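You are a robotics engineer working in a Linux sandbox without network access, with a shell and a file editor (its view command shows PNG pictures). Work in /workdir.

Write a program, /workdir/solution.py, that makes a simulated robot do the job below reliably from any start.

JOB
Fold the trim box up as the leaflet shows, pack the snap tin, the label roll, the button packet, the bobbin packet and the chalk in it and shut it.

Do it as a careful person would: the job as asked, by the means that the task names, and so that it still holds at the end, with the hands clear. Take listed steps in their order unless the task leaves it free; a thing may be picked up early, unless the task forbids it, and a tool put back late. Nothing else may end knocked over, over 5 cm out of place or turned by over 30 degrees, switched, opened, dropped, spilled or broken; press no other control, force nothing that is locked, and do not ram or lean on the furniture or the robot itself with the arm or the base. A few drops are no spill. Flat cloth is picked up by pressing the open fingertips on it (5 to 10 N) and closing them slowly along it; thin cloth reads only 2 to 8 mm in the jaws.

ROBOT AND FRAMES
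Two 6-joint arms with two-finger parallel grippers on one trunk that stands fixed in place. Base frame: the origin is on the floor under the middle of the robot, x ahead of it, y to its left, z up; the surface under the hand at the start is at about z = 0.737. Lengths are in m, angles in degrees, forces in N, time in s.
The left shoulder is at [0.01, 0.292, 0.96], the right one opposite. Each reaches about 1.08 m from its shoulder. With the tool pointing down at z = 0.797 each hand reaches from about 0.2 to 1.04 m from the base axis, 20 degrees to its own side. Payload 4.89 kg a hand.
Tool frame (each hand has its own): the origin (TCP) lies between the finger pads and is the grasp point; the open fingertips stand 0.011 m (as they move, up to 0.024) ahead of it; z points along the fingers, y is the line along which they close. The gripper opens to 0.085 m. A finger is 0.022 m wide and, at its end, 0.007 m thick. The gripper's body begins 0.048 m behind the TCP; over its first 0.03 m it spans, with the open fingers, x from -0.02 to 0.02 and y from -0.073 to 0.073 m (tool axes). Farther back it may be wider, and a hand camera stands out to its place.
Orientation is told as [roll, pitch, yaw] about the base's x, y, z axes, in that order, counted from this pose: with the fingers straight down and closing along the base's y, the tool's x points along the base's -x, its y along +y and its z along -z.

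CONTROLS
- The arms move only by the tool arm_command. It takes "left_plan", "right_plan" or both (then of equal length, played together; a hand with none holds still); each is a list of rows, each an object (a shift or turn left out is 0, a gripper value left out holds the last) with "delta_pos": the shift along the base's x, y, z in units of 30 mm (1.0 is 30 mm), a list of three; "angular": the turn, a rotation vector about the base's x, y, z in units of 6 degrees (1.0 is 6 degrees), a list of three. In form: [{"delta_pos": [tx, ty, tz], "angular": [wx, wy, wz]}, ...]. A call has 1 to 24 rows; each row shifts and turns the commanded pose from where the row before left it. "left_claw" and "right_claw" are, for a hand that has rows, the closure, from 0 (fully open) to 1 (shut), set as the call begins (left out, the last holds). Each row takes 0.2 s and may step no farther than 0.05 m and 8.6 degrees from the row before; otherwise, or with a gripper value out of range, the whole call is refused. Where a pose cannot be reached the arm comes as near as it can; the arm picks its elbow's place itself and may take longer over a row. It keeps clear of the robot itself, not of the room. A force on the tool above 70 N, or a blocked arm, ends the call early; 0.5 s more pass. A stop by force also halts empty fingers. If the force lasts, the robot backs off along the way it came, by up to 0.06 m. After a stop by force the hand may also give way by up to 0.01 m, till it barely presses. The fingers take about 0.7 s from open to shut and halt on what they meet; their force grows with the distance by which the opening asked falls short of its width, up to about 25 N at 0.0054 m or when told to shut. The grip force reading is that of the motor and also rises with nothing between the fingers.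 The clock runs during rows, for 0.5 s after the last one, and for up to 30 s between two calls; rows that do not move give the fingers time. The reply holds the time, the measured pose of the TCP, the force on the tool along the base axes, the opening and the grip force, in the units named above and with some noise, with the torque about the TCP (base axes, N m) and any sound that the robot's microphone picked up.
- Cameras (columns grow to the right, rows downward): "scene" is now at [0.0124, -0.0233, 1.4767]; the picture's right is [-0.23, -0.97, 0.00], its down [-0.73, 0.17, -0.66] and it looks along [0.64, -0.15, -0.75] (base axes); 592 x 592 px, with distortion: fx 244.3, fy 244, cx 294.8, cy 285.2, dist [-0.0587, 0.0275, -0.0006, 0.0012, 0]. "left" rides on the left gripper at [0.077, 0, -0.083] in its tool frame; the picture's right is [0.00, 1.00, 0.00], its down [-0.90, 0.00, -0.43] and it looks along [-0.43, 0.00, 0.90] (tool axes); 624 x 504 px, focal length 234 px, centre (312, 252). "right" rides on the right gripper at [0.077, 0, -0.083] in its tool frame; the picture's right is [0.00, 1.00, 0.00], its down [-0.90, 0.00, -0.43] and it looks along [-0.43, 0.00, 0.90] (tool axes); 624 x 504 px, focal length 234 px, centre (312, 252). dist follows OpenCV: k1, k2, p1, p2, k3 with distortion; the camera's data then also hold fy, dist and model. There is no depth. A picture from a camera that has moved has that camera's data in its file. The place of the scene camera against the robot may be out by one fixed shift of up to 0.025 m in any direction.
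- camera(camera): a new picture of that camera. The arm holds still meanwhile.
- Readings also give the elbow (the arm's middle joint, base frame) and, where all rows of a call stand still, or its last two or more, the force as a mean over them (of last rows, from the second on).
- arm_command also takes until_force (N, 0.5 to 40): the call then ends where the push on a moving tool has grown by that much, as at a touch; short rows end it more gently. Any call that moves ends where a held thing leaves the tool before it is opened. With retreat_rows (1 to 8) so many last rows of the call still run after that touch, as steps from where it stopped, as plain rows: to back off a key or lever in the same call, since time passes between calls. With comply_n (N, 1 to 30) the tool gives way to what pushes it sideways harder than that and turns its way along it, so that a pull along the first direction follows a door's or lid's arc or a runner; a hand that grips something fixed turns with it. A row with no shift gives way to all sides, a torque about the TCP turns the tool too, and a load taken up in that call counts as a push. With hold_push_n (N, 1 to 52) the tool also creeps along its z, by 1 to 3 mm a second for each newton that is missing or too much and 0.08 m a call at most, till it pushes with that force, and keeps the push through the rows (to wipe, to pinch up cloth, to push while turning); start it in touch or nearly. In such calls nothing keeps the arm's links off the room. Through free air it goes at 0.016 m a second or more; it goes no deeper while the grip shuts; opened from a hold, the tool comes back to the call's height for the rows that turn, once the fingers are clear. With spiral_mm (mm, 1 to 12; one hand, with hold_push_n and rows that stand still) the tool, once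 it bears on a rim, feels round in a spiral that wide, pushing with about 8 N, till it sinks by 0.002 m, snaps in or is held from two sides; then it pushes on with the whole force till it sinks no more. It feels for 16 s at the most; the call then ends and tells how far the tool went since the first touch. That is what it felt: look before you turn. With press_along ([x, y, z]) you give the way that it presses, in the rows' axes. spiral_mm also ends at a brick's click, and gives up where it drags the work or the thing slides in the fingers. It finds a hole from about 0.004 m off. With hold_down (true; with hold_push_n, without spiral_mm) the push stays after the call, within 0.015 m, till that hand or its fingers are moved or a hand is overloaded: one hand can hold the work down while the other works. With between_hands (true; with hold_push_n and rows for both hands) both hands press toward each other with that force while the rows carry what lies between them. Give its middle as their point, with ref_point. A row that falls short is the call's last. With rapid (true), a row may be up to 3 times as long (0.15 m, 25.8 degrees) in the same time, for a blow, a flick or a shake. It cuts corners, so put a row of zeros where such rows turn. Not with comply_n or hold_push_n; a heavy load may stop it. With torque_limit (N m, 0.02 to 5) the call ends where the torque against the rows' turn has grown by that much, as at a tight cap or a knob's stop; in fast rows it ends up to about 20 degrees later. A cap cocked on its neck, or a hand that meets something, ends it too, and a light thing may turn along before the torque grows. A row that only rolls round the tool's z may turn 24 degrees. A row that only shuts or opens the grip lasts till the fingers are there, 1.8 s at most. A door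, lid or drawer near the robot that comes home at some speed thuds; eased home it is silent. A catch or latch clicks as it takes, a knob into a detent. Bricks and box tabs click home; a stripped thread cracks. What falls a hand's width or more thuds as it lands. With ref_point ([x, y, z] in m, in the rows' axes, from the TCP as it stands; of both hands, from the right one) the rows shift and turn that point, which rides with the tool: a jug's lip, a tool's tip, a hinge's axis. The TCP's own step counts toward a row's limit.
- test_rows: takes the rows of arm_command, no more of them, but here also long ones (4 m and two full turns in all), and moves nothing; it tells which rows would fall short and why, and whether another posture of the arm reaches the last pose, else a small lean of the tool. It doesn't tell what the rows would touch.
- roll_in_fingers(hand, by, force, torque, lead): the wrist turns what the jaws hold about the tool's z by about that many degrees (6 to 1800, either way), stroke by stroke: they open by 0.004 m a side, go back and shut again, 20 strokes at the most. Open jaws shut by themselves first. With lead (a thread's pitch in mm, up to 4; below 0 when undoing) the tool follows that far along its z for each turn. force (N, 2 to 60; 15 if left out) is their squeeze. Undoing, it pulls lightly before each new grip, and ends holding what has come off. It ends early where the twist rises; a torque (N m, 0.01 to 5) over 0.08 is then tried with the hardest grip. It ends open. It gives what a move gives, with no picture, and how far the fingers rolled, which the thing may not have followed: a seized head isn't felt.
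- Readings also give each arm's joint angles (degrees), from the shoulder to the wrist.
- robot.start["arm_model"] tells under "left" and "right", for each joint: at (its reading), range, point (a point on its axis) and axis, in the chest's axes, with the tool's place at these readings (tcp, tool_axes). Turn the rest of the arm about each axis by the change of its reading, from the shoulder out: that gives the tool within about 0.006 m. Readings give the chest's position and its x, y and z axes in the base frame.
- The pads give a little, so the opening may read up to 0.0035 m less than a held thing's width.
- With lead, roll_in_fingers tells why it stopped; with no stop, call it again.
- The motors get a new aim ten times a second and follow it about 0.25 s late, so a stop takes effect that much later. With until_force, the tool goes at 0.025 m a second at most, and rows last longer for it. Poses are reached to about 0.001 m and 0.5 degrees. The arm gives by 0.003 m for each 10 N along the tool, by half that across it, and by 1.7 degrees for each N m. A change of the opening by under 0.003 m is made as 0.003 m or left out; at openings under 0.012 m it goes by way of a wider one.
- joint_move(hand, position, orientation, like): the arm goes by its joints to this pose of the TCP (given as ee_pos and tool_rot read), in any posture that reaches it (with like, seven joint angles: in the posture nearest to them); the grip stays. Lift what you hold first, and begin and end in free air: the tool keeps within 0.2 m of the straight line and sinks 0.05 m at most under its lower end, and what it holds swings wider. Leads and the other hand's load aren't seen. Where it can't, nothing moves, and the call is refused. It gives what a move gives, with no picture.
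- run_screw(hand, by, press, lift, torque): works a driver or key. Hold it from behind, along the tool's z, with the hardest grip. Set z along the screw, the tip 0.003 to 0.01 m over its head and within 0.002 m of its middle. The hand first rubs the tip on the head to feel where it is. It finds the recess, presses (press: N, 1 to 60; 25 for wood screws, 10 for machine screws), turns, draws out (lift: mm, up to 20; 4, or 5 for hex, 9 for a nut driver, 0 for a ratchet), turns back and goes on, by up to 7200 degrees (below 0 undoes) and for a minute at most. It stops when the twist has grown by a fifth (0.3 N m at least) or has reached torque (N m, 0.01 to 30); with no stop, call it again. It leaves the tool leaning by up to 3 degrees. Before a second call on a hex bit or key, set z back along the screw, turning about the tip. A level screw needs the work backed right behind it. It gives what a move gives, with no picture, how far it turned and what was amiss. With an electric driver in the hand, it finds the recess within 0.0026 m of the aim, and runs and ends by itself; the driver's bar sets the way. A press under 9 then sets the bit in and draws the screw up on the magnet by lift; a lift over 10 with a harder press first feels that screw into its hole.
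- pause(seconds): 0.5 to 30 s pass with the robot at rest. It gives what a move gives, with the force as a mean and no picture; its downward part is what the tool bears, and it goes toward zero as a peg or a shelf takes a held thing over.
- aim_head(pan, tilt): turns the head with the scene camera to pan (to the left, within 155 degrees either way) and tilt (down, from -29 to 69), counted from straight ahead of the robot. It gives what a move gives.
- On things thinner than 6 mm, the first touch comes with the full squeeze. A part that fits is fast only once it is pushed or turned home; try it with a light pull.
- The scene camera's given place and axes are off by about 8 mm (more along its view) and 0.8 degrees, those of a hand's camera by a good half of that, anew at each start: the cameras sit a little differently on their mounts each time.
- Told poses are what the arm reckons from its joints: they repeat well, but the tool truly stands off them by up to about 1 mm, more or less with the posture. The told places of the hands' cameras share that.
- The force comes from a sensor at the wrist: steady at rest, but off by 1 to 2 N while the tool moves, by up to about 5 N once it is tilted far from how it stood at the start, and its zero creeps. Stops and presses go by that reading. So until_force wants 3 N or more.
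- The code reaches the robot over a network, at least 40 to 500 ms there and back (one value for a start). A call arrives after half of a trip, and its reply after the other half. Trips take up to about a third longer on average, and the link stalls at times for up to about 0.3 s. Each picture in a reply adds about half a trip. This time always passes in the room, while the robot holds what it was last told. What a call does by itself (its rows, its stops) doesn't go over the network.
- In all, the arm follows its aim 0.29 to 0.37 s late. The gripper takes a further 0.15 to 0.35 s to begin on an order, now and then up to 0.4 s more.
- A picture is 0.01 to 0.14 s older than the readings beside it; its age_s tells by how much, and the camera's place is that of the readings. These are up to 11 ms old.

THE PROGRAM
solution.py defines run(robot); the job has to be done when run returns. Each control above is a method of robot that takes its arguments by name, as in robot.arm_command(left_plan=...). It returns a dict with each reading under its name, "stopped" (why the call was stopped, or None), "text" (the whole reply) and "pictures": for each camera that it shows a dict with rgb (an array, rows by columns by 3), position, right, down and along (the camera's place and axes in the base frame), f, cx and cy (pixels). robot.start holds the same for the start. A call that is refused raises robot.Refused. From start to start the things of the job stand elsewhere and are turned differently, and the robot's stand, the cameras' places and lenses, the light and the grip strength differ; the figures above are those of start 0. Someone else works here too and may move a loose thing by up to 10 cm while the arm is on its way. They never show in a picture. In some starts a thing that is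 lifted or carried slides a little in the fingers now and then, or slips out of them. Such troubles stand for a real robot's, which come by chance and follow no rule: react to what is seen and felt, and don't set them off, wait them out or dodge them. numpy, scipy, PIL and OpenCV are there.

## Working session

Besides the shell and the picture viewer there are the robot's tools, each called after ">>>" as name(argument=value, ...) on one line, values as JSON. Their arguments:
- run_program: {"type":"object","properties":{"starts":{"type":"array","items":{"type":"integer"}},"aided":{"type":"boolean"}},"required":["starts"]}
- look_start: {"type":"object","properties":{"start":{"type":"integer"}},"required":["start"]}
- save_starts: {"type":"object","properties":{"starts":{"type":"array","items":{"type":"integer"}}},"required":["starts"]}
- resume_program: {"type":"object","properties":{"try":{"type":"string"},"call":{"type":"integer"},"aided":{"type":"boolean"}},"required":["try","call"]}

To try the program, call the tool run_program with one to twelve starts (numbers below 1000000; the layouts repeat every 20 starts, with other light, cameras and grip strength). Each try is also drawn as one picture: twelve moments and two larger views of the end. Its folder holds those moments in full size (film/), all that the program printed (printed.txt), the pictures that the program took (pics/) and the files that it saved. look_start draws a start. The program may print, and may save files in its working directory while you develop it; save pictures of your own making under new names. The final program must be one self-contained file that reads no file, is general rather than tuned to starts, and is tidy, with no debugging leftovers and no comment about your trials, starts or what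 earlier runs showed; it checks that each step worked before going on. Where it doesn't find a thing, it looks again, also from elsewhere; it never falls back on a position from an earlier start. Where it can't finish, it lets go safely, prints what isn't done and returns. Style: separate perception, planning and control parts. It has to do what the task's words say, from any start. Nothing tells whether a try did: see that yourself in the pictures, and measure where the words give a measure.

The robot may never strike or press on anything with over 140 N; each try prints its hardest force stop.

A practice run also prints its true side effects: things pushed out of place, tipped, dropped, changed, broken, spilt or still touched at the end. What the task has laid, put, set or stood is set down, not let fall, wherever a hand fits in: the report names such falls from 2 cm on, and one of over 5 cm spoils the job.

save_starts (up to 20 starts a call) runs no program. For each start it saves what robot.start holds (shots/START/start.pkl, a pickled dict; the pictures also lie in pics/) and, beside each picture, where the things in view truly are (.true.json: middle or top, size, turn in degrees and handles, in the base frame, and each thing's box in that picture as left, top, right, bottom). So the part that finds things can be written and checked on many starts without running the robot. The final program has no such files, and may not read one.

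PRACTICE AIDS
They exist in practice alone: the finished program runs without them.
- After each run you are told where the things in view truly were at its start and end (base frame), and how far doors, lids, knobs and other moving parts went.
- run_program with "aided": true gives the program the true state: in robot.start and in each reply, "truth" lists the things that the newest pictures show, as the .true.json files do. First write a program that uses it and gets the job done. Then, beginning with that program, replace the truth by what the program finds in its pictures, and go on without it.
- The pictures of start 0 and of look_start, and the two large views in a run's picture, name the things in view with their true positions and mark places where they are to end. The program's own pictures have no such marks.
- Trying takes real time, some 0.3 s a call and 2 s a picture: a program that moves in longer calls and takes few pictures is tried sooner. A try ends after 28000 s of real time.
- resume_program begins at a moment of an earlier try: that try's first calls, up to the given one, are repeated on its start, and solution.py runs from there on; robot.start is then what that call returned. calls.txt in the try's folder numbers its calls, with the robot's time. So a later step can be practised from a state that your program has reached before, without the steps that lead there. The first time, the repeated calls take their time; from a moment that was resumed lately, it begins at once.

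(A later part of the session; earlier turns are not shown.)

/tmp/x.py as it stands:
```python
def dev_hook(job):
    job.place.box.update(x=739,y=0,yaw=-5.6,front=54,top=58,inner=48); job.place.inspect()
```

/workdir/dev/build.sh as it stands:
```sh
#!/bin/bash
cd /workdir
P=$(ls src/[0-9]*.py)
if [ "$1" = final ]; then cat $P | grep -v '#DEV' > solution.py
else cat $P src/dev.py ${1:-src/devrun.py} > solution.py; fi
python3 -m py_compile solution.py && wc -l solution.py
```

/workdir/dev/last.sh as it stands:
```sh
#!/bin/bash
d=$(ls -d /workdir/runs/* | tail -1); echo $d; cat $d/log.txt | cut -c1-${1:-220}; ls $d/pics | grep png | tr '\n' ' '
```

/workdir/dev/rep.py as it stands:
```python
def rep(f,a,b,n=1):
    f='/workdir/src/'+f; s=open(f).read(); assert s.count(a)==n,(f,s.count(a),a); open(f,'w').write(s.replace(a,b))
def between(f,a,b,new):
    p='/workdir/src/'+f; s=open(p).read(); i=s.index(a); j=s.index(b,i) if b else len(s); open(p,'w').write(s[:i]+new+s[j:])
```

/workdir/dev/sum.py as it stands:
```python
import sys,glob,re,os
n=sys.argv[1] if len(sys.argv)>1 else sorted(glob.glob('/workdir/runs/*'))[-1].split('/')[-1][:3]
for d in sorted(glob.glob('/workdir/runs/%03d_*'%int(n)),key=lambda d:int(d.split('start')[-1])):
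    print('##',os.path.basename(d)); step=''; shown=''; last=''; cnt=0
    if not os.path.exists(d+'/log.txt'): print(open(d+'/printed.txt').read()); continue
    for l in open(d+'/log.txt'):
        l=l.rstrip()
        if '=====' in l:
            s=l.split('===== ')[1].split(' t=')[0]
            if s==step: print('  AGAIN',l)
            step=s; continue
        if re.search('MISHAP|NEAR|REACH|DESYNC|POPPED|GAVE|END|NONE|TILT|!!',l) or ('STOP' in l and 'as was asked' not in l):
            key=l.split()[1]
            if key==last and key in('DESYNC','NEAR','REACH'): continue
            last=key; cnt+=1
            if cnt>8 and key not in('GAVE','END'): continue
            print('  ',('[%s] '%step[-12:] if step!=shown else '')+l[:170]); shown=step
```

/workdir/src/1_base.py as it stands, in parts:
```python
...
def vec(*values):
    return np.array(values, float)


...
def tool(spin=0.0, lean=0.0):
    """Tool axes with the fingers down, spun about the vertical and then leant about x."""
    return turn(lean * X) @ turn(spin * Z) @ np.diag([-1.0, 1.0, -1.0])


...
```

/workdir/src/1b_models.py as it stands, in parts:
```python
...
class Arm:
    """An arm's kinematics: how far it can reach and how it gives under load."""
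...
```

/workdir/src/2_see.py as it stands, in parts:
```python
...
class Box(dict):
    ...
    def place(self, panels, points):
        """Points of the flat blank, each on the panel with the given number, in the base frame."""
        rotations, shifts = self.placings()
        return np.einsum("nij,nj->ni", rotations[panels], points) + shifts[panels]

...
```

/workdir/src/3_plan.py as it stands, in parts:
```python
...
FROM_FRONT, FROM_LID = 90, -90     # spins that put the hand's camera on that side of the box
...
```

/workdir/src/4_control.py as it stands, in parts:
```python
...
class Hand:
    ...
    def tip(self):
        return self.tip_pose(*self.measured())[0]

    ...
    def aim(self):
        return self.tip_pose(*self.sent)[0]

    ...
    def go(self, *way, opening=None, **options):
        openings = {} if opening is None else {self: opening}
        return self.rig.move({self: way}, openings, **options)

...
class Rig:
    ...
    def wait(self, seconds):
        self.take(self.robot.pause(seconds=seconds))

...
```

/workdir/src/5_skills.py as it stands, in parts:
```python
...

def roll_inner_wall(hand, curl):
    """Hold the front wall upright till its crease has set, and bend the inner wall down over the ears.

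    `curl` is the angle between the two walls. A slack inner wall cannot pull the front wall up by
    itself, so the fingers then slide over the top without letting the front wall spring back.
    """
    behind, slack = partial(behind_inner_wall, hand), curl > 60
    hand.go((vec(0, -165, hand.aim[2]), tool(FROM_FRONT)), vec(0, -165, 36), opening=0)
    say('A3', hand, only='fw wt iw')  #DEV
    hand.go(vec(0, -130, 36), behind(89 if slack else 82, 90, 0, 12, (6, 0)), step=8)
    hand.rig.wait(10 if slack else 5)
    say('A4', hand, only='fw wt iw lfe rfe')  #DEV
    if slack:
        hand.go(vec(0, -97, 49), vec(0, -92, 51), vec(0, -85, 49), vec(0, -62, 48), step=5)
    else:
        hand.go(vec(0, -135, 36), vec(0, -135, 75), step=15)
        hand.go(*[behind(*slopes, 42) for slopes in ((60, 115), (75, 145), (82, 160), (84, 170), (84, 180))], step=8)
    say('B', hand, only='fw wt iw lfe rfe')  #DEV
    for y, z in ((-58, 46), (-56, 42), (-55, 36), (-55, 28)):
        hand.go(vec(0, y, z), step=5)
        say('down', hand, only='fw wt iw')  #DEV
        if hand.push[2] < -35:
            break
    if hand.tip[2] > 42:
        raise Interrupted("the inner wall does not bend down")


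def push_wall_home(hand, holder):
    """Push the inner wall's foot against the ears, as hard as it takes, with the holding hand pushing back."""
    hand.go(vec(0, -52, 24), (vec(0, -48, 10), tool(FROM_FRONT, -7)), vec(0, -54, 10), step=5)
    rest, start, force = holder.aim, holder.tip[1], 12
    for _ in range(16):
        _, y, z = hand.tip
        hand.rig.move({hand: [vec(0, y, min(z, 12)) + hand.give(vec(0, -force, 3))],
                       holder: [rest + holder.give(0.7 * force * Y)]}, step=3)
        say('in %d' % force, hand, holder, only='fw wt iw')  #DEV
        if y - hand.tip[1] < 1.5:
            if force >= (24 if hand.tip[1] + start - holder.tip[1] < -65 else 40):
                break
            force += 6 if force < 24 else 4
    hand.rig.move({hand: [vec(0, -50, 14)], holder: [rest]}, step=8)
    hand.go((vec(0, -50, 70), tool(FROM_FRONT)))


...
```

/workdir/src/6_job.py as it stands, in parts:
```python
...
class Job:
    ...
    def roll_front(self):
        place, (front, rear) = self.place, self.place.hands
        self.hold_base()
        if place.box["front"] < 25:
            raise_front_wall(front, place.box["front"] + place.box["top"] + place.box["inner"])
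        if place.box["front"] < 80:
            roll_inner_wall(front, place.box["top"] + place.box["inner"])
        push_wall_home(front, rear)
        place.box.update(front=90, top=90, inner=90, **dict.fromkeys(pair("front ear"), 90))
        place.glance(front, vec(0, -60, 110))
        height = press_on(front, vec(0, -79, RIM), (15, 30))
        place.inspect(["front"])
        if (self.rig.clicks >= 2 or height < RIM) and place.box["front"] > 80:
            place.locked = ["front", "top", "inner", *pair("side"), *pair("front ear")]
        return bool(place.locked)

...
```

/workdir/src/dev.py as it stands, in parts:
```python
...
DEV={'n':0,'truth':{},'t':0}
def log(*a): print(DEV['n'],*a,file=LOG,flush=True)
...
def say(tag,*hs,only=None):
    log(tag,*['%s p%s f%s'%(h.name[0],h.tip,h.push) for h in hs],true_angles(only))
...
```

```bash
cd /workdir && dev/last.sh | grep -v lift | cut -c1-150 | tail -n +7
```

```text
141   fit 130 0.00
141   box 739 0 -5.6 err[-0.4 -0.4 -0.  -0.1]  nbe=-27/-27 fbe=-22/-24
142 A3 r p[   1.2 -165.    35.5] f[0.5 0.1 0.3]  wt=56 iw=48 fw=52
144 A4 r p[  1.2 -97.9  37.1] f[ 0.8  5.4 -1.1]  wt=56 fw=90 iw=48 rfe=90 lfe=90
145 B r p[  2.8 -77.4  46.6] f[-0.8 42.1 -2.2]  wt=53 iw=46 fw=92 rfe=123 lfe=125
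146 down r p[  3.5 -73.1  46.5] f[-0.2 43.8 -6.9]  wt=53 iw=46 fw=92
147 down r p[  3.9 -71.4  46.5] f[  1.2  46.  -14.4]  wt=52 iw=44 fw=92
148 down r p[  3.8 -70.7  46.3] f[  3.   49.  -25.6]  wt=51 iw=44 fw=92
149 down r p[  4.8 -70.7  39.7] f[  2.6  49.  -27.9]  wt=51 fw=92 iw=44
150    STOP stopped in row 4 (left hand): the force on the tool passed its limit at 70 N (the readings are from after the  [ 0.3  1.7 -0.9]
150 MISHAP stopped in row 4 (left hand): the force on the tool passed its limit at 70 N (the readings are from after the stop); the commanded pose is 
154    sync left [ 0.3 -0.5 -1.9] [ 1.5 -0.4 -0.6]
156   fit 80 0.72
159   box 746 59 -4.8 err[-2.  -0.3 -0.  -0.8] 
161    sync right [ 1.4 -0.7  1.6] [ 0.2 -0.3  0.7]
163   fit 299 0.00
163   box 747 59 -4.3 err[-0.6 -0.8 -0.  -0.2]  front=53/53 top=54/51 inner=44/44
166   things snap t:-1,1,0 label :1,-4,0 button:-0,2,1 bobbin:-2,1,-2 chalk:3,-2,0
170   fit 308 0.00
170   box 747 58 -4.3 err[-0.7 -0.8 -0.  -0.2] 
170 ===== roll the front wall over and lock it t=402
170 goal 740 0 -4.000000000000007 [46.5 45.6 97.3]
170 set aside label roll left [ 0.  0. -1.] 90.5
172    sync right [ 1.9  0.  -1.6] [-0.2  0.1  0. ]
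175   things label :1,0,0
178 gripped w49.5 l p[937.8 416.9 736. ] f[ 1.1 -0.4 -1.5] 
178   route [163. 372.  38.] [134. 393.  38.]
180    STOP stopped in row 8 (left hand): the force on the tool changed by as much as was asked; the commanded pose now li [ 0.1 -1.  -0.1]
180   set down [1.  0.2 0.1] [ 0.1 -1.  -0.1] 49.5
184   things label :1,0,0
184 set aside chalk left [ 0.  0. -1.] 70.06456620575406
187   things chalk:2,-0,0
190 gripped w48.0 l p[685.5 424.8 735.6] f[ 2.  -1.3  0.6] 
190   route [-89. 360.  38.] [-62. 393.  38.]
192    STOP stopped in row 8 (left hand): the force on the tool changed by as much as was asked; the commanded pose now li [ 0.7 -0.4 -0.9]
192   set down [-0.  -0.  -0.1] [ 0.7 -0.4 -0.9] 48.0
196   things chalk:1,0,0
200   fit 318 0.00
200   box 747 58 -4.3 err[-0.7 -0.8 -0.  -0.2] 
200 drag [ -2.7 -58.9   0. ] [ -4.2 -58.9   0. ]
209   fit 296 0.00
209   box 741 2 -3.9 err[-0.7 -0.8 -0.  -0.1] 
209 drag [-1.3 -2.2  0. ] [-0.6 -2.2  0. ]
211 hold l p[ 0.4 44.9  8.1] f[  2.5  -4.  -44. ] 
213   fit 115 0.04
213   box 742 2 -4.3 err[-0.  -1.1 -0.  -0.5] 
214 A3 r p[  -0.3 -165.    35.4] f[-0.   0.4  0.5]  wt=51 iw=44 fw=52
216 A4 r p[ -0.7 -97.6  37.1] f[ 0.6  3.2 -0.3]  wt=51 fw=90 iw=44 lfe=90
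217 B r p[  2.3 -78.   49.2] f[-0.3 41.6 -4.7]  wt=59 iw=39 fw=92 lfe=117
218 down r p[  2.1 -74.   48.8] f[ -0.5  43.5 -10.1]  wt=59 iw=39 fw=92
219 down r p[  2.6 -72.   49.1] f[  1.4  44.5 -16.8]  wt=60 iw=38 fw=92
220 down r p[  2.7 -71.2  49.2] f[  4.4  48.3 -28.7]  wt=61 iw=36 fw=92
221 down r p[  3.  -70.8  48.8] f[  9.   49.5 -44. ]  wt=62 iw=34 fw=92
221 MISHAP the inner wall does not bend down
227   fit 77 0.76
230   box 747 63 -4.1 err[-1.3 -0.3 -0.  -1.1] 
234   fit 306 0.00
234   box 748 62 -3.7 err[-0.5 -0.4 -0.  -0.2]  top=54/56 inner=43/38 ns=89/89 fs=88/88
236    sync left [ 2.4 -0.9 -0.5] [ 1.3 -0.4  0.1]
237   things snap t:-1,1,0 label :2,-3,0 button:-0,2,1 bobbin:-2,1,-2 chalk:2,-2,1
241   fit 307 0.00
241   box 748 62 -3.6 err[-0.6 -0.6 -0.  -0.2] 
241 ===== roll the front wall over and lock it t=531
241 goal 740 0 -4.000000000000004 [46.5 45.6 97.3]
241 drag [ -4.2 -62.4   0. ] [ -2.2 -62.4   0. ]
250   fit 288 0.02
250   box 742 2 -3.7 err[-0.4 -1.  -0.  -0.2] 
250 drag [-2.4 -2.6  0. ] [-0.9 -2.6  0. ]
252 hold l p[ 0.2 45.5  7.9] f[  2.   -4.3 -43.3] 
254   fit 121 0.00
254   box 743 3 -4.1 err[ 0.  -0.6 -0.  -0.6] 
255 A3 r p[   1.5 -165.3   35.2] f[-0.1  0.2  0.6]  wt=56 iw=38 fw=52
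257 A4 r p[  0.9 -98.3  36.8] f[ 0.5  3.1 -0.5]  wt=56 fw=90 iw=38
258 B r p[  3.1 -77.7  46.8] f[-0.9 40.9 -2.5]  wt=55 iw=38 fw=92
259 down r p[  3.4 -74.   46.7] f[-0.8 41.7 -5.2]  wt=55 iw=38 fw=92
260 down r p[  3.8 -71.8  46.8] f[  1.3  44.  -13.1]  wt=55 iw=38 fw=92
261 down r p[  4.  -71.3  46.8] f[  4.8  45.9 -25.4]  wt=55 iw=38 fw=92
262 down r p[  4.2 -70.8  46.4] f[  9.5  48.6 -40.7]  wt=55 iw=38 fw=92
262 MISHAP the inner wall does not bend down
268   fit 56 0.80
271   box 746 75 -3.5 err[-1.8  0.6 -0.  -0.5] 
275   fit 310 0.00
275   box 748 74 -2.9 err[-0.4 -0.8 -0.  -0.2]  fs=86/86
278   things snap t:-1,1,0 label :1,-3,0 button:-0,2,1 bobbin:-2,1,-2 chalk:2,-2,1
282   fit 307 0.00
282   box 748 74 -2.9 err[-0.4 -0.6 -0.  -0.2] 
282 ===== roll the front wall over and lock it t=610
282 goal 740 0 -3.999999999999994 [46.5 45.6 97.3]
282 set aside label roll left [ 0.  0. -1.] 67.0
287   things label :1,0,0
290 gripped w49.5 l p[910.3 440.5 735.9] f[ 1.6 -1.   1.1] 
290   route [144. 374.  38.] [143. 389.  38.]
292    STOP stopped in row 8 (left hand): the force on the tool changed by as much as was asked; the commanded pose now li [ 1.3 -0.3 -1.1]
292   set down [ 0.5  0.6 -0. ] [ 1.3 -0.3 -1.1] 49.5
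296   things label :1,-1,0
296 set aside chalk left [ 0.  0. -1.] 41.33819184187895
299   things chalk:0,0,-1
302 gripped w48.3 l p[713.7 454.8 735.3] f[ 0.9 -1.4  0.2] 
302   route [-52. 379.  38.] [-68. 393.  38.]
304    STOP stopped in row 8 (left hand): the force on the tool changed by as much as was asked; the commanded pose now li [ 1.3 -1.1 -0.5]
304   set down [-0.7 -0.1 -0.4] [ 1.3 -1.1 -0.5] 48.300000000000004
308   things chalk:2,0,-1
312   fit 308 0.00
312   box 747 74 -2.9 err[-0.4 -0.7 -0.  -0.2] 
312 drag [ -4.6 -74.    0. ] [  1.5 -74.    0. ]
321   fit 316 0.00
321   box 743 3 -3.6 err[-0.8 -1.2 -0.  -0.2] 
321 drag [-3.3 -3.4  0. ] [-1.  -3.4  0. ]
323 hold l p[-0.4 44.2  8.1] f[  1.8  -3.  -40.5] 
325   fit 139 0.00
325   box 744 4 -3.5 err[-0.4 -0.4 -0.  -0.3] 
326 A3 r p[   0.6 -164.4   36. ] f[-0.   0.6  0.5]  wt=55 iw=38 fw=53
328 A4 r p[  0.7 -98.   37.1] f[ 1.4  4.3 -0.3]  wt=55 fw=91 iw=38 rfe=94
329 B r p[  1.4 -64.2  47.2] f[ 0.   2.8 -1.9]  wt=46 iw=37 fw=115 rfe=158
330 down r p[  1.3 -57.6  48. ] f[-0.   3.4 -4.2]  wt=49 iw=35 fw=114
331 down r p[  1.  -55.4  46.1] f[ 0.4  4.1 -7.4]  wt=59 iw=33 fw=115
332 down r p[  0.8 -53.5  44.7] f[  2.5   2.2 -14.7]  wt=62 iw=32 fw=118
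333 down r p[  1.  -51.3  42.8] f[  4.5  -2.  -26.2]  wt=64 iw=31 fw=121
333 MISHAP the inner wall does not bend down
337    sync right [ 1.   1.3 -0.8] [-0.1  0.2  0.5]
339   fit 272 0.25
342   box 745 34 -3.3 err[-2.1  9.7 -0.4 -0.3] 
344    sync left [-1.7 -0.8  0.4] [ 1.9 -0.7  0. ]
346   fit 296 0.00
346   box 747 24 -2.8 err[-0.5 -0.3 -0.4 -0.2]  front=70/69 ns=69/68 nfe=83/103 nbe=-13/? fs=68/67 ffe=80/104 fbe=-12/?
349   things snap t:-1,1,0 label :2,-4,0 button:-0,2,1 bobbin:-2,1,-2 chalk:3,-2,0
353   fit 281 0.00
353   box 746 23 -2.8 err[-0.5 -0.8 -0.4 -0.2] 
353 ===== roll the front wall over and lock it t=743
355 hold l p[-0.4 45.1  7.8] f[  1.2  -4.4 -42.5] 
357   fit 127 0.00
357   box 747 24 -2.9 err[-0.4  0.2 -0.  -0.3]  ns=70/70 nfe=83/101 nbe=-13/-13 fs=71/70 fbe=-12/-13
358 A3 r p[   1.2 -164.    34.5] f[0.5 0.5 0.2]  wt=55 fw=69 iw=37
360 A4 r p[  0.6 -97.1  35.9] f[0.7 3.1 0.4]  wt=42 fw=93 iw=37 rfe=122 lfe=121
361 B r p[  2.1 -62.3  50.4] f[ 1.   4.7 -7. ]  wt=54 iw=27 fw=105 rfe=160 lfe=160
362 down r p[  2.5 -58.2  50.2] f[ 0.3  5.6 -9.8]  wt=56 iw=25 fw=106
363 down r p[  2.3 -56.8  48.5] f[  0.5   6.2 -14.9]  wt=70 iw=21 fw=106
364 down r p[  0.6 -52.8  35.8] f[-0.1 -0.3 -1.1]  iw=53 wt=83 fw=90
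365 down r p[  1.2 -53.2  27.4] f[ 0.4 -0.9 -2.3]  iw=64 wt=83 fw=83
367 in 12 r p[  2.3 -56.1   7.2] f[ 0.7 -0.2  0.2] l p[-0.9 45.   7.9] f[  2.8   2.4 -43.4]  iw=48 fw=58 wt=55
368 in 12 r p[  2.3 -59.6   6.8] f[ 0.5 -0.1 -0.1] l p[-0.9 45.   7.9] f[  2.4   2.5 -42.8]  iw=47 fw=55 wt=54
369 in 12 r p[  1.8 -63.1   6.2] f[ 0.3 -0.3 -0.1] l p[-0.9 45.   7.9] f[  2.4   2.3 -43.3]  iw=47 fw=53 wt=54
370 in 12 r p[  1.7 -66.6   5.7] f[-0.5 -0.8 -0.7] l p[-0.9 45.   7.9] f[  2.6   2.6 -43.1]  fw=50 iw=47 wt=53
371 in 12 r p[  2.4 -69.6   5.8] f[-0.1 -0.4  0.1] l p[-0.9 45.   7.9] f[  2.4   2.4 -42.8]  fw=48 iw=46 wt=53
372 in 12 r p[  1.8 -72.9   5.2] f[ 0.1 -0.6  0.3] l p[-0.9 45.   7.9] f[  2.4   2.3 -43. ]  fw=46 iw=46 wt=52
373 in 12 r p[  1.5 -76.1   4.3] f[ 0.9 -0.6 -0.4] l p[-0.9 45.   7.9] f[  2.4   2.5 -43. ]  fw=43 iw=46 wt=53
374 in 12 r p[  1.5 -79.    4.6] f[-0.4 -1.3 -0.3] l p[-0.9 45.   7.9] f[  2.3   2.4 -42.9]  fw=41 iw=46 wt=53
375 in 12 r p[  1.4 -80.    5.3] f[ 0.5 -5.  -1.5] l p[-0.9 45.   7.9] f[  2.2   2.4 -43. ]  fw=40 iw=46 wt=53
376 in 18 r p[  1.9 -84.4   5.3] f[ 0.7 -4.3 -2.7] l p[-0.9 45.   7.9] f[  1.3   5.  -43. ]  fw=25 iw=46 wt=53
377 in 18 r p[  2.3 -89.8   4.9] f[ 0.6 -2.9 -2.3] l p[-0.9 45.   7.9] f[  1.5   5.1 -42.9]  fw=15 iw=46 wt=53
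378 in 18 r p[  2.4 -94.8   4.7] f[ 0.6 -1.7 -2. ] l p[-0.9 45.   7.9] f[  1.9   5.1 -43.1]  fw=11 iw=46 wt=53
379 in 18 r p[  2.2 -99.9   4.2] f[ 0.1 -1.2 -1.5] l p[-1.  45.   7.9] f[  1.6   5.2 -42.9]  fw=8 iw=46 wt=53
380 in 18 r p[   1.8 -104.8    4.5] f[ 0.8 -2.6 -3.5] l p[-0.9 45.   7.9] f[  1.4   5.  -42.6]  fw=6 iw=46 wt=53
381 in 18 r p[   2.7 -109.8    4.9] f[ 0.9 -2.3 -2.9] l p[-0.9 45.1  7.9] f[  1.2   5.  -43.1]  iw=46 fw=6 wt=53
382 in 18 r p[   2.3 -115.2    5.2] f[ 0.  -0.9 -1.7] l p[-1.  45.1  7.9] f[  1.3   5.1 -43.1]  iw=46 fw=5 wt=53
386    sync right [ 1.7  1.4 -1.4] [ 0.6 -0.3  0.5]
387   fit 98 0.35
387 MISHAP the box is not where it was
393   fit 395 0.00
393   box 746 25 -2.8 err[-0.5 -0.6 -0.  -0.3]  front=26/25 top=56/53 inner=45/46 nfe=90/100 ffe=90/99
396   things snap t:-1,1,0 label :2,-4,0 button:-0,2,1 bobbin:-2,1,-2 chalk:3,-2,1
400   fit 383 0.00
400   box 746 25 -2.8 err[-0.5 -0.8 -0.  -0.2] 
400 GAVE UP the step did not work in several tries
404 END t=838 cpu=15 
231_left.png 234_right.png 235_left.png 240_right.png 255_right.png 256_left.png 260_scene.png 263_right.png 264_left.png 267_scene.png 270_right.png 
```

```bash
cd /workdir
cat > /tmp/ed.py <<'E'
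exec(open('/workdir/dev/rep.py').read())
between('5_skills.py','def roll_inner_wall(','    say(\'B\'','''def roll_inner_wall(hand, upright):
    """Hold the front wall this far up till its crease has set, and bend the inner wall down over the ears."""
    behind = partial(behind_inner_wall, hand)
    hand.go((vec(0, -165, hand.aim[2]), tool(FROM_FRONT)), vec(0, -165, 36), opening=0)
    say('A3', hand, only='fw wt iw')  #DEV
    hand.go(vec(0, -130, 36), behind(upright, 90, 0, 12, (6, 0)), step=8)
    hand.rig.wait(6)
    say('A4', hand, only='fw wt iw lfe rfe')  #DEV
    hand.go(vec(0, -135, 36), vec(0, -135, 75), step=15)
    hand.go(*[behind(*slopes, 42) for slopes in ((60, 115), (75, 145), (82, 160), (84, 170), (84, 180))], step=8)
''')
rep('6_job.py','roll_inner_wall(front, place.box["top"] + place.box["inner"])','roll_inner_wall(front, 82 if place.box["front"] < 25 else 88)')
rep('5_skills.py','''        if y - hand.tip[1] < 1.5:
            if force >= (24 if hand.tip[1] + start - holder.tip[1] < -65 else 40):
                break
            force += 6 if force < 24 else 4
''','''        short, stuck = hand.tip[1] + start - holder.tip[1] + 67, y - hand.tip[1] < 1.5
        if short < -5 or stuck and force >= (24 if short < 2 else 44):
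            break
        force += stuck * (6 if force < 24 else 4)
''')
E
python3 /tmp/ed.py; echo "UPTO=4" > /tmp/x.py; dev/build.sh /tmp/x.py
```

```text
1955 solution.py
```

>>> run_program(starts=[122,124,125,127,133,135], aided=true)

```text
start 122: the program ran to its end; ended at 314 s after 185 calls; force stops 0; side effects: none; picture: runs/054_start122/film.png
truly, at the start (base frame, m): trim box middle [0.584, -0.109, 0.751], turned -20.0 degrees; snap tin middle [0.495, -0.381, 0.759], turned 94.0 degrees; trim box inside top [0.584, -0.107, 0.753], turned -20.0 degrees; label roll middle [0.668, 0.364, 0.76], turned -176.0 degrees; button packet middle [0.407, -0.339, 0.76], turned -57.0 degrees; bobbin packet middle [0.788, -0.352, 0.76], turned -9.0 degrees; chalk middle [0.895, 0.278, 0.758], turned 126.0 degrees; trim box left lid wing middle [0.559, 0.133, 0.751], turned to 0.0 degrees (shut 90.0, open 0.0); trim box lid middle [0.657, 0.095, 0.751], turned to 0.0 degrees (shut 90.0, open 0.0); trim box left back ear middle [0.513, 0.034, 0.751], turned to 0.0 degrees (shut 90.0, open 0.0); trim box back wall middle [0.621, -0.005, 0.751], turned to -0.0 degrees (shut 90.0, open 0.0); trim box lid flap middle [0.692, 0.189, 0.751], turned to 0.0 degrees (shut 90.0, open 0.0); trim box right lid wing middle [0.758, 0.062, 0.751], turned to 0.0 degrees (shut 90.0, open 0.0); trim box right back ear middle [0.73, -0.045, 0.751], turned to 0.0 degrees (shut 90.0, open 0.0); trim box left side middle [0.475, -0.069, 0.751], turned to 0.0 degrees (shut 90.0, open 0.0); trim box inner wall middle [0.527, -0.264, 0.751], turned to 0.0 degrees (shut 90.0, open 0.0)
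truly, at the end (base frame, m): trim box middle [0.604, -0.097, 0.751], turned -1.0 degrees; snap tin middle [0.495, -0.381, 0.759], turned 94.0 degrees; trim box inside top [0.604, -0.095, 0.753], turned -1.0 degrees; label roll middle [0.668, 0.364, 0.76], turned -176.0 degrees; button packet middle [0.407, -0.339, 0.76], turned -57.0 degrees; bobbin packet middle [0.788, -0.352, 0.76], turned -9.0 degrees; chalk middle [0.895, 0.278, 0.758], turned 126.0 degrees
truly, parts that move: trim box left lid wing turns from 90 (shut) to 0 (open) degrees: 0 at the start, 0 to 0.1 on the way, 0.1 at the end; trim box lid turns from 90 (shut) to 0 (open) degrees: 0 at the start, -0.1 to 0 on the way, -0 at the end; trim box left back ear turns from 90 (shut) to 0 (open) degrees: 0 at the start, -47.9 to 0.1 on the way, -24.2 at the end; trim box back wall turns from 90 (shut) to 0 (open) degrees: -0 at the start, -0 to 0.1 on the way, 0 at the end; trim box lid flap turns from 90 (shut) to 0 (open) degrees: 0 at the start, 0 to 0.1 on the way, 0 at the end; trim box right lid wing turns from 90 (shut) to 0 (open) degrees: 0 at the start, 0 to 0.1 on the way, 0.1 at the end; trim box right back ear turns from 90 (shut) to 0 (open) degrees: 0 at the start, -42.4 to 0 on the way, -19.8 at the end; trim box left side turns from 90 (shut) to 0 (open) degrees: 0 at the start, 0 to 151.5 on the way, 90 at the end
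The box is folded, packed and shut.

start 124: the program ran to its end; ended at 380 s after 211 calls; force stops 0; side effects: none; picture: runs/054_start124/film.png
truly, at the start (base frame, m): trim box middle [0.799, -0.03, 0.738], turned 21.0 degrees; snap tin middle [0.858, -0.3, 0.746], turned 144.0 degrees; trim box inside top [0.798, -0.028, 0.74], turned 21.0 degrees; label roll middle [0.913, 0.305, 0.747], turned 174.0 degrees; button packet middle [0.645, -0.339, 0.747], turned -87.0 degrees; bobbin packet middle [0.696, -0.429, 0.747], turned 174.0 degrees; chalk middle [0.918, 0.427, 0.745], turned 164.0 degrees; trim box left lid wing middle [0.622, 0.137, 0.738], turned to 0.0 degrees (shut 90.0, open 0.0); trim box lid flap middle [0.685, 0.266, 0.738], turned to 0.0 degrees (shut 90.0, open 0.0); trim box lid middle [0.721, 0.172, 0.738], turned to 0.0 degrees (shut 90.0, open 0.0); trim box left front ear middle [0.732, -0.176, 0.738], turned to -0.0 degrees (shut 90.0, open 0.0); trim box left back ear middle [0.652, 0.032, 0.738], turned to 0.0 degrees (shut 90.0, open 0.0); trim box back wall middle [0.759, 0.074, 0.738], turned to -0.0 degrees (shut 90.0, open 0.0); trim box left side middle [0.691, -0.071, 0.738], turned to 0.0 degrees (shut 90.0, open 0.0); trim box right lid wing middle [0.819, 0.213, 0.738], turned to 0.0 degrees (shut 90.0, open 0.0); trim box wall top middle [0.849, -0.159, 0.738], turned to -0.0 degrees (shut 90.0, open 0.0)
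truly, at the end (base frame, m): trim box middle [0.704, 0.033, 0.738], turned 1.0 degrees; snap tin middle [0.858, -0.3, 0.746], turned 144.0 degrees; trim box inside top [0.704, 0.034, 0.74], turned 1.0 degrees; label roll middle [0.913, 0.305, 0.747], turned 174.0 degrees; button packet middle [0.645, -0.339, 0.747], turned -87.0 degrees; bobbin packet middle [0.696, -0.429, 0.747], turned 174.0 degrees; chalk middle [0.918, 0.427, 0.745], turned 164.0 degrees
truly, parts that move: trim box left lid wing turns from 90 (shut) to 0 (open) degrees: 0 at the start, 0 to 0.1 on the way, 0.1 at the end; trim box lid flap turns from 90 (shut) to 0 (open) degrees: 0 at the start, 0 to 0.1 on the way, 0 at the end; trim box lid turns from 90 (shut) to 0 (open) degrees: 0 at the start, 0 to 0 on the way, -0 at the end; trim box left front ear turns from 90 (shut) to 0 (open) degrees: -0 at the start, -49.9 to 150.4 on the way, 89.6 at the end; trim box left back ear turns from 90 (shut) to 0 (open) degrees: 0 at the start, -49.9 to 0.1 on the way, -25.6 at the end; trim box back wall turns from 90 (shut) to 0 (open) degrees: -0 at the start, -0 to -0 on the way, 0 at the end; trim box left side turns from 90 (shut) to 0 (open) degrees: 0 at the start, 0 to 152.1 on the way, 89.9 at the end; trim box right lid wing turns from 90 (shut) to 0 (open) degrees: 0 at the start, 0 to 0 on the way, 0 at the end
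Trying again to roll the front wall over and lock it: the inner wall does not bend down.
The box is folded, packed and shut.

start 125: the program ran to its end; ended at 464 s after 226 calls; force stops 0; side effects: none; picture: runs/054_start125/film.png
truly, at the start (base frame, m): trim box middle [0.683, 0.009, 0.742], turned 9.0 degrees; snap tin middle [0.654, -0.256, 0.75], turned 71.0 degrees; trim box inside top [0.683, 0.011, 0.743], turned 9.0 degrees; label roll middle [0.554, 0.38, 0.75], turned 65.0 degrees; button packet middle [0.548, -0.209, 0.75], turned 149.0 degrees; bobbin packet middle [0.834, -0.306, 0.751], turned 7.0 degrees; chalk middle [0.791, 0.458, 0.749], turned 22.0 degrees; trim box lid middle [0.647, 0.222, 0.742], turned to 0.0 degrees (shut 90.0, open 0.0); trim box left lid wing middle [0.543, 0.208, 0.742], turned to 0.0 degrees (shut 90.0, open 0.0); trim box left front ear middle [0.587, -0.121, 0.742], turned to -0.0 degrees (shut 90.0, open 0.0); trim box lid flap middle [0.631, 0.322, 0.742], turned to 0.0 degrees (shut 90.0, open 0.0); trim box back wall middle [0.665, 0.118, 0.742], turned to -0.0 degrees (shut 90.0, open 0.0); trim box right lid wing middle [0.751, 0.243, 0.742], turned to 0.0 degrees (shut 90.0, open 0.0); trim box left back ear middle [0.551, 0.099, 0.742], turned to 0.0 degrees (shut 90.0, open 0.0); trim box left side middle [0.569, -0.01, 0.742], turned to 0.0 degrees (shut 90.0, open 0.0); trim box right back ear middle [0.779, 0.137, 0.742], turned to 0.0 degrees (shut 90.0, open 0.0)
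truly, at the end (base frame, m): trim box middle [0.654, 0.102, 0.742], turned -1.0 degrees; snap tin middle [0.654, -0.256, 0.75], turned 71.0 degrees; trim box inside top [0.654, 0.103, 0.743], turned -1.0 degrees; label roll middle [0.879, 0.38, 0.75], turned 65.0 degrees; button packet middle [0.579, -0.338, 0.75], turned 149.0 degrees; bobbin packet middle [0.834, -0.306, 0.751], turned 7.0 degrees; chalk middle [0.88, 0.261, 0.749], turned 22.0 degrees
truly, parts that move: trim box lid turns from 90 (shut) to 0 (open) degrees: 0 at the start, 0 to 0 on the way, 0 at the end; trim box left lid wing turns from 90 (shut) to 0 (open) degrees: 0 at the start, 0 to 0 on the way, 0 at the end; trim box left front ear turns from 90 (shut) to 0 (open) degrees: -0 at the start, -57.5 to 149.2 on the way, 89.6 at the end; trim box lid flap turns from 90 (shut) to 0 (open) degrees: 0 at the start, 0 to 0 on the way, 0 at the end; trim box back wall turns from 90 (shut) to 0 (open) degrees: -0 at the start, -0 to -0 on the way, -0 at the end; trim box right lid wing turns from 90 (shut) to 0 (open) degrees: 0 at the start, 0 to 0 on the way, 0 at the end; trim box left back ear turns from 90 (shut) to 0 (open) degrees: 0 at the start, -57.4 to 0 on the way, -30.7 at the end; trim box left side turns from 90 (shut) to 0 (open) degrees: 0 at the start, 0 to 154.2 on the way, 90.1 at the end
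The box is folded, packed and shut.

start 127: the program ran to its end; ended at 352 s after 197 calls; force stops 0; side effects: none; picture: runs/054_start127/film.png
truly, at the start (base frame, m): trim box middle [0.639, 0.172, 0.732], turned -155.0 degrees; snap tin middle [0.957, -0.143, 0.74], turned -52.0 degrees; trim box inside top [0.64, 0.171, 0.734], turned -155.0 degrees; label roll middle [0.519, 0.433, 0.741], turned -126.0 degrees; button packet middle [0.873, -0.2, 0.741], turned 67.0 degrees; bobbin packet middle [0.735, -0.334, 0.741], turned -171.0 degrees; chalk middle [0.658, 0.469, 0.739], turned 10.0 degrees; trim box left front ear middle [0.697, 0.323, 0.732], turned to -0.0 degrees (shut 90.0, open 0.0); trim box wall top middle [0.582, 0.298, 0.732], turned to -0.0 degrees (shut 90.0, open 0.0); trim box inner wall middle [0.57, 0.323, 0.732], turned to 0.0 degrees (shut 90.0, open 0.0); trim box front wall middle [0.593, 0.273, 0.732], turned to -0.0 degrees (shut 90.0, open 0.0); trim box left side middle [0.744, 0.22, 0.732], turned to 0.0 degrees (shut 90.0, open 0.0); leaflet middle [0.985, 0.24, 0.864], turned -71.0 degrees; trim box right front ear middle [0.487, 0.227, 0.732], turned to -0.0 degrees (shut 90.0, open 0.0); trim box left back ear middle [0.79, 0.12, 0.732], turned to 0.0 degrees (shut 90.0, open 0.0); trim box right side middle [0.534, 0.124, 0.732], turned to 0.0 degrees (shut 90.0, open 0.0)
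truly, at the end (base frame, m): trim box middle [0.668, 0.072, 0.732], turned -176.0 degrees; snap tin middle [0.957, -0.143, 0.74], turned -52.0 degrees; trim box inside top [0.668, 0.07, 0.734], turned -176.0 degrees; label roll middle [0.519, 0.433, 0.741], turned -126.0 degrees; button packet middle [0.894, -0.311, 0.741], turned 67.0 degrees; bobbin packet middle [0.735, -0.334, 0.741], turned -171.0 degrees; chalk middle [0.658, 0.469, 0.739], turned 10.0 degrees
truly, parts that move: trim box left front ear turns from 90 (shut) to 0 (open) degrees: -0 at the start, -34.5 to 147.8 on the way, 89.6 at the end; trim box wall top turns from 90 (shut) to 0 (open) degrees: -0 at the start, -0.1 to 99.1 on the way, 90.5 at the end; trim box inner wall turns from 90 (shut) to 0 (open) degrees: 0 at the start, -1 to 108.5 on the way, 88.6 at the end; trim box front wall turns from 90 (shut) to 0 (open) degrees: -0 at the start, -0 to 90.7 on the way, 89.4 at the end; trim box left side turns from 90 (shut) to 0 (open) degrees: 0 at the start, 0 to 148.2 on the way, 91.2 at the end; trim box right front ear turns from 90 (shut) to 0 (open) degrees: -0 at the start, -41.8 to 147.7 on the way, 89.6 at the end; trim box left back ear turns from 90 (shut) to 0 (open) degrees: 0 at the start, -34.4 to 0.1 on the way, -15.8 at the end; trim box right side turns from 90 (shut) to 0 (open) degrees: 0 at the start, 0 to 149.9 on the way, 91.3 at the end
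The box is folded, packed and shut.

start 133: the program ran to its end; ended at 391 s after 234 calls; force stops 0; side effects: none; picture: runs/054_start133/film.png
truly, at the start (base frame, m): trim box middle [0.837, 0.064, 0.734], turned 180.0 degrees; snap tin middle [0.715, -0.384, 0.742], turned 55.0 degrees; trim box inside top [0.837, 0.063, 0.736], turned 180.0 degrees; label roll middle [0.783, 0.359, 0.743], turned -140.0 degrees; button packet middle [0.844, -0.384, 0.743], turned -141.0 degrees; bobbin packet middle [0.622, -0.471, 0.743], turned 2.0 degrees; chalk middle [0.671, 0.259, 0.741], turned 54.0 degrees; trim box right front ear middle [0.722, 0.177, 0.734], turned to -0.0 degrees (shut 90.0, open 0.0); trim box right lid wing middle [0.731, -0.155, 0.734], turned to 0.0 degrees (shut 90.0, open 0.0); trim box lid flap middle [0.836, -0.253, 0.734], turned to 0.0 degrees (shut 90.0, open 0.0); trim box inner wall middle [0.837, 0.229, 0.734], turned to 0.0 degrees (shut 90.0, open 0.0); trim box wall top middle [0.837, 0.202, 0.734], turned to -0.0 degrees (shut 90.0, open 0.0); trim box front wall middle [0.837, 0.175, 0.734], turned to -0.0 degrees (shut 90.0, open 0.0); trim box lid middle [0.837, -0.152, 0.734], turned to 0.0 degrees (shut 90.0, open 0.0); trim box right side middle [0.721, 0.064, 0.734], turned to 0.0 degrees (shut 90.0, open 0.0); trim box right back ear middle [0.721, -0.046, 0.734], turned to 0.0 degrees (shut 90.0, open 0.0)
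truly, at the end (base frame, m): trim box middle [0.74, -0.001, 0.734], turned -179.0 degrees; snap tin middle [0.73, -0.43, 0.742], turned 55.0 degrees; trim box inside top [0.74, -0.003, 0.736], turned -179.0 degrees; label roll middle [0.783, 0.359, 0.743], turned -140.0 degrees; button packet middle [0.85, -0.431, 0.743], turned -140.0 degrees; bobbin packet middle [0.622, -0.471, 0.743], turned 2.0 degrees; chalk middle [0.61, 0.26, 0.741], turned 54.0 degrees
truly, parts that move: trim box right front ear turns from 90 (shut) to 0 (open) degrees: -0 at the start, -50.7 to 148.1 on the way, 89.6 at the end; trim box right lid wing turns from 90 (shut) to 0 (open) degrees: 0 at the start, 0 to 0 on the way, 0 at the end; trim box lid flap turns from 90 (shut) to 0 (open) degrees: 0 at the start, 0 to 0.1 on the way, 0.1 at the end; trim box inner wall turns from 90 (shut) to 0 (open) degrees: 0 at the start, -1 to 108.6 on the way, 87.5 at the end; trim box wall top turns from 90 (shut) to 0 (open) degrees: -0 at the start, -0.1 to 99 on the way, 91.7 at the end; trim box front wall turns from 90 (shut) to 0 (open) degrees: -0 at the start, -0 to 90.9 on the way, 89.4 at the end; trim box lid turns from 90 (shut) to 0 (open) degrees: 0 at the start, 0 to 0 on the way, -0 at the end; trim box right side turns from 90 (shut) to 0 (open) degrees: 0 at the start, 0 to 152.3 on the way, 91 at the end
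The box is folded, packed and shut.

start 135: the program ran to its end; ended at 323 s after 195 calls; force stops 0; side effects: none; picture: runs/054_start135/film.png
truly, at the start (base frame, m): trim box middle [0.746, 0.106, 0.74], turned 172.0 degrees; snap tin middle [1.056, -0.324, 0.748], turned -14.0 degrees; trim box inside top [0.746, 0.104, 0.742], turned 172.0 degrees; label roll middle [0.702, 0.375, 0.749], turned 109.0 degrees; button packet middle [0.89, -0.279, 0.749], turned 1.0 degrees; bobbin packet middle [0.971, -0.13, 0.749], turned -168.0 degrees; chalk middle [0.967, 0.018, 0.747], turned -156.0 degrees; trim box right lid wing middle [0.61, -0.096, 0.74], turned to 0.0 degrees (shut 90.0, open 0.0); trim box right front ear middle [0.647, 0.234, 0.74], turned to -0.0 degrees (shut 90.0, open 0.0); trim box lid flap middle [0.701, -0.208, 0.74], turned to 0.0 degrees (shut 90.0, open 0.0); trim box inner wall middle [0.769, 0.27, 0.74], turned to 0.0 degrees (shut 90.0, open 0.0); trim box wall top middle [0.765, 0.243, 0.74], turned to -0.0 degrees (shut 90.0, open 0.0); trim box front wall middle [0.761, 0.216, 0.74], turned to -0.0 degrees (shut 90.0, open 0.0); trim box lid middle [0.715, -0.108, 0.74], turned to 0.0 degrees (shut 90.0, open 0.0); trim box right side middle [0.631, 0.122, 0.74], turned to 0.0 degrees (shut 90.0, open 0.0); trim box right back ear middle [0.616, 0.013, 0.74], turned to 0.0 degrees (shut 90.0, open 0.0)
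truly, at the end (base frame, m): trim box middle [0.751, -0.001, 0.74], turned 176.0 degrees; snap tin middle [1.056, -0.324, 0.748], turned -14.0 degrees; trim box inside top [0.75, -0.003, 0.742], turned 176.0 degrees; label roll middle [0.702, 0.375, 0.749], turned 109.0 degrees; button packet middle [0.892, -0.43, 0.749], turned 2.0 degrees; bobbin packet middle [0.971, -0.13, 0.749], turned -168.0 degrees; chalk middle [0.967, 0.018, 0.747], turned -156.0 degrees
truly, parts that move: trim box right lid wing turns from 90 (shut) to 0 (open) degrees: 0 at the start, 0 to 0 on the way, 0 at the end; trim box right front ear turns from 90 (shut) to 0 (open) degrees: -0 at the start, -45.7 to 148.2 on the way, 89.6 at the end; trim box lid flap turns from 90 (shut) to 0 (open) degrees: 0 at the start, 0 to 0 on the way, 0 at the end; trim box inner wall turns from 90 (shut) to 0 (open) degrees: 0 at the start, -1 to 108.6 on the way, 87.6 at the end; trim box wall top turns from 90 (shut) to 0 (open) degrees: -0 at the start, -0.1 to 98.9 on the way, 91.5 at the end; trim box front wall turns from 90 (shut) to 0 (open) degrees: -0 at the start, -0 to 90.7 on the way, 89.4 at the end; trim box lid turns from 90 (shut) to 0 (open) degrees: 0 at the start, 0 to 0 on the way, -0 at the end; trim box right side turns from 90 (shut) to 0 (open) degrees: 0 at the start, 0 to 150.9 on the way, 90.4 at the end
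The box is folded, packed and shut.
```

```bash
cd /workdir && python3 dev/sum.py; cat > dev/roll.py <<'E'
import sys,glob,re
for d in sorted(glob.glob('/workdir/runs/%03d_*'%int(sys.argv[1]))):
    L=open(d+'/log.txt').read().split('\n'); g=lambda t:[l for l in L if re.match(r'\d+ %s '%t,l)]
    num=lambda l,k:[float(v) for v in re.search(k+r'\[([^\]]*)\]',l).group(1).split()]
    ang=lambda l:l.split(']')[-1].strip()
    dn=[l for l in g('down') if l.count('p[')==1]; i=g('in')
    if not i: print(d[-3:],'no push-in'); continue
    print(d.split('start')[1],'A4',re.findall(r'fw=\d+',g('A4')[0]),'B',ang(g('B')[0]),'down',[round(num(l,'f')[2]) for l in dn],'z',num(dn[-1],'p')[2],'in n',len(i),'max',max(-num(l,'f')[1] for l in i),'y',num(i[-1],'p')[1],'click',sum('click' in l for l in L),[l.split('table')[1] for l in g('table')][:1] if len(sys.argv)>2 else '')
E
python3 dev/roll.py 54 t
```

```text
## 054_start122
   [d the things] 30    REACH 7
   [ and lock it] 185 END t=314 cpu=6
## 054_start124
   [d the things] 30    REACH -17
   [ and lock it] 155 MISHAP the inner wall does not bend down
   161    REACH -17
  AGAIN 168 ===== roll the front wall over and lock it t=303
   211 END t=380 cpu=7
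## 054_start125
   [ and lock it] 226 END t=463 cpu=6
## 054_start127
   [ and lock it] 197 END t=352 cpu=6
## 054_start133
   [d the things] 30    REACH -81
   [ and lock it] 234 END t=391 cpu=6
## 054_start135
   [d the things] 42    REACH 5
   [ and lock it] 195 END t=323 cpu=6
122 A4 ['fw=82'] B iw=11 wt=82 fw=87 rfe=95 lfe=94 down [-8, -8, -14, -7] z 31.9 in n 10 max 20.4 y -67.5 click 1 [' [0.1 1. ] [-653.5  575.1]']
124 A4 ['fw=71'] B iw=9 wt=94 fw=76 rfe=92 lfe=89 down [-6, -13, -22, -34, -5, -7, -11, -7] z 30.9 in n 9 max 26.3 y -69.8 click 1 [' [-0.1  1. ] [-718.9  510.1]']
125 A4 ['fw=83'] B iw=10 wt=84 fw=86 rfe=93 lfe=92 down [-8, -9, -14, -8] z 32.0 in n 11 max 24.2 y -68.4 click 1 [' [-0.  1.] [-615.1  614.5]']
127 A4 ['fw=82'] B iw=10 wt=84 fw=86 lfe=96 rfe=94 down [-9, -11, -16, -9] z 31.2 in n 9 max 27.3 y -67.2 click 1 [' [-0.1  1. ] [-678.5  553.5]']
133 A4 ['fw=83'] B iw=10 wt=80 fw=90 lfe=97 rfe=97 down [-12, -17, -13, -6] z 30.6 in n 9 max 25.3 y -67.3 click 1 [' [-0.1  1. ] [-782.7  448.6]']
135 A4 ['fw=81'] B iw=11 wt=84 fw=86 lfe=94 rfe=94 down [-8, -9, -14, -8] z 32.3 in n 8 max 28.5 y -66.3 click 1 [' [0.1 1. ] [-655.   571.7]']
```

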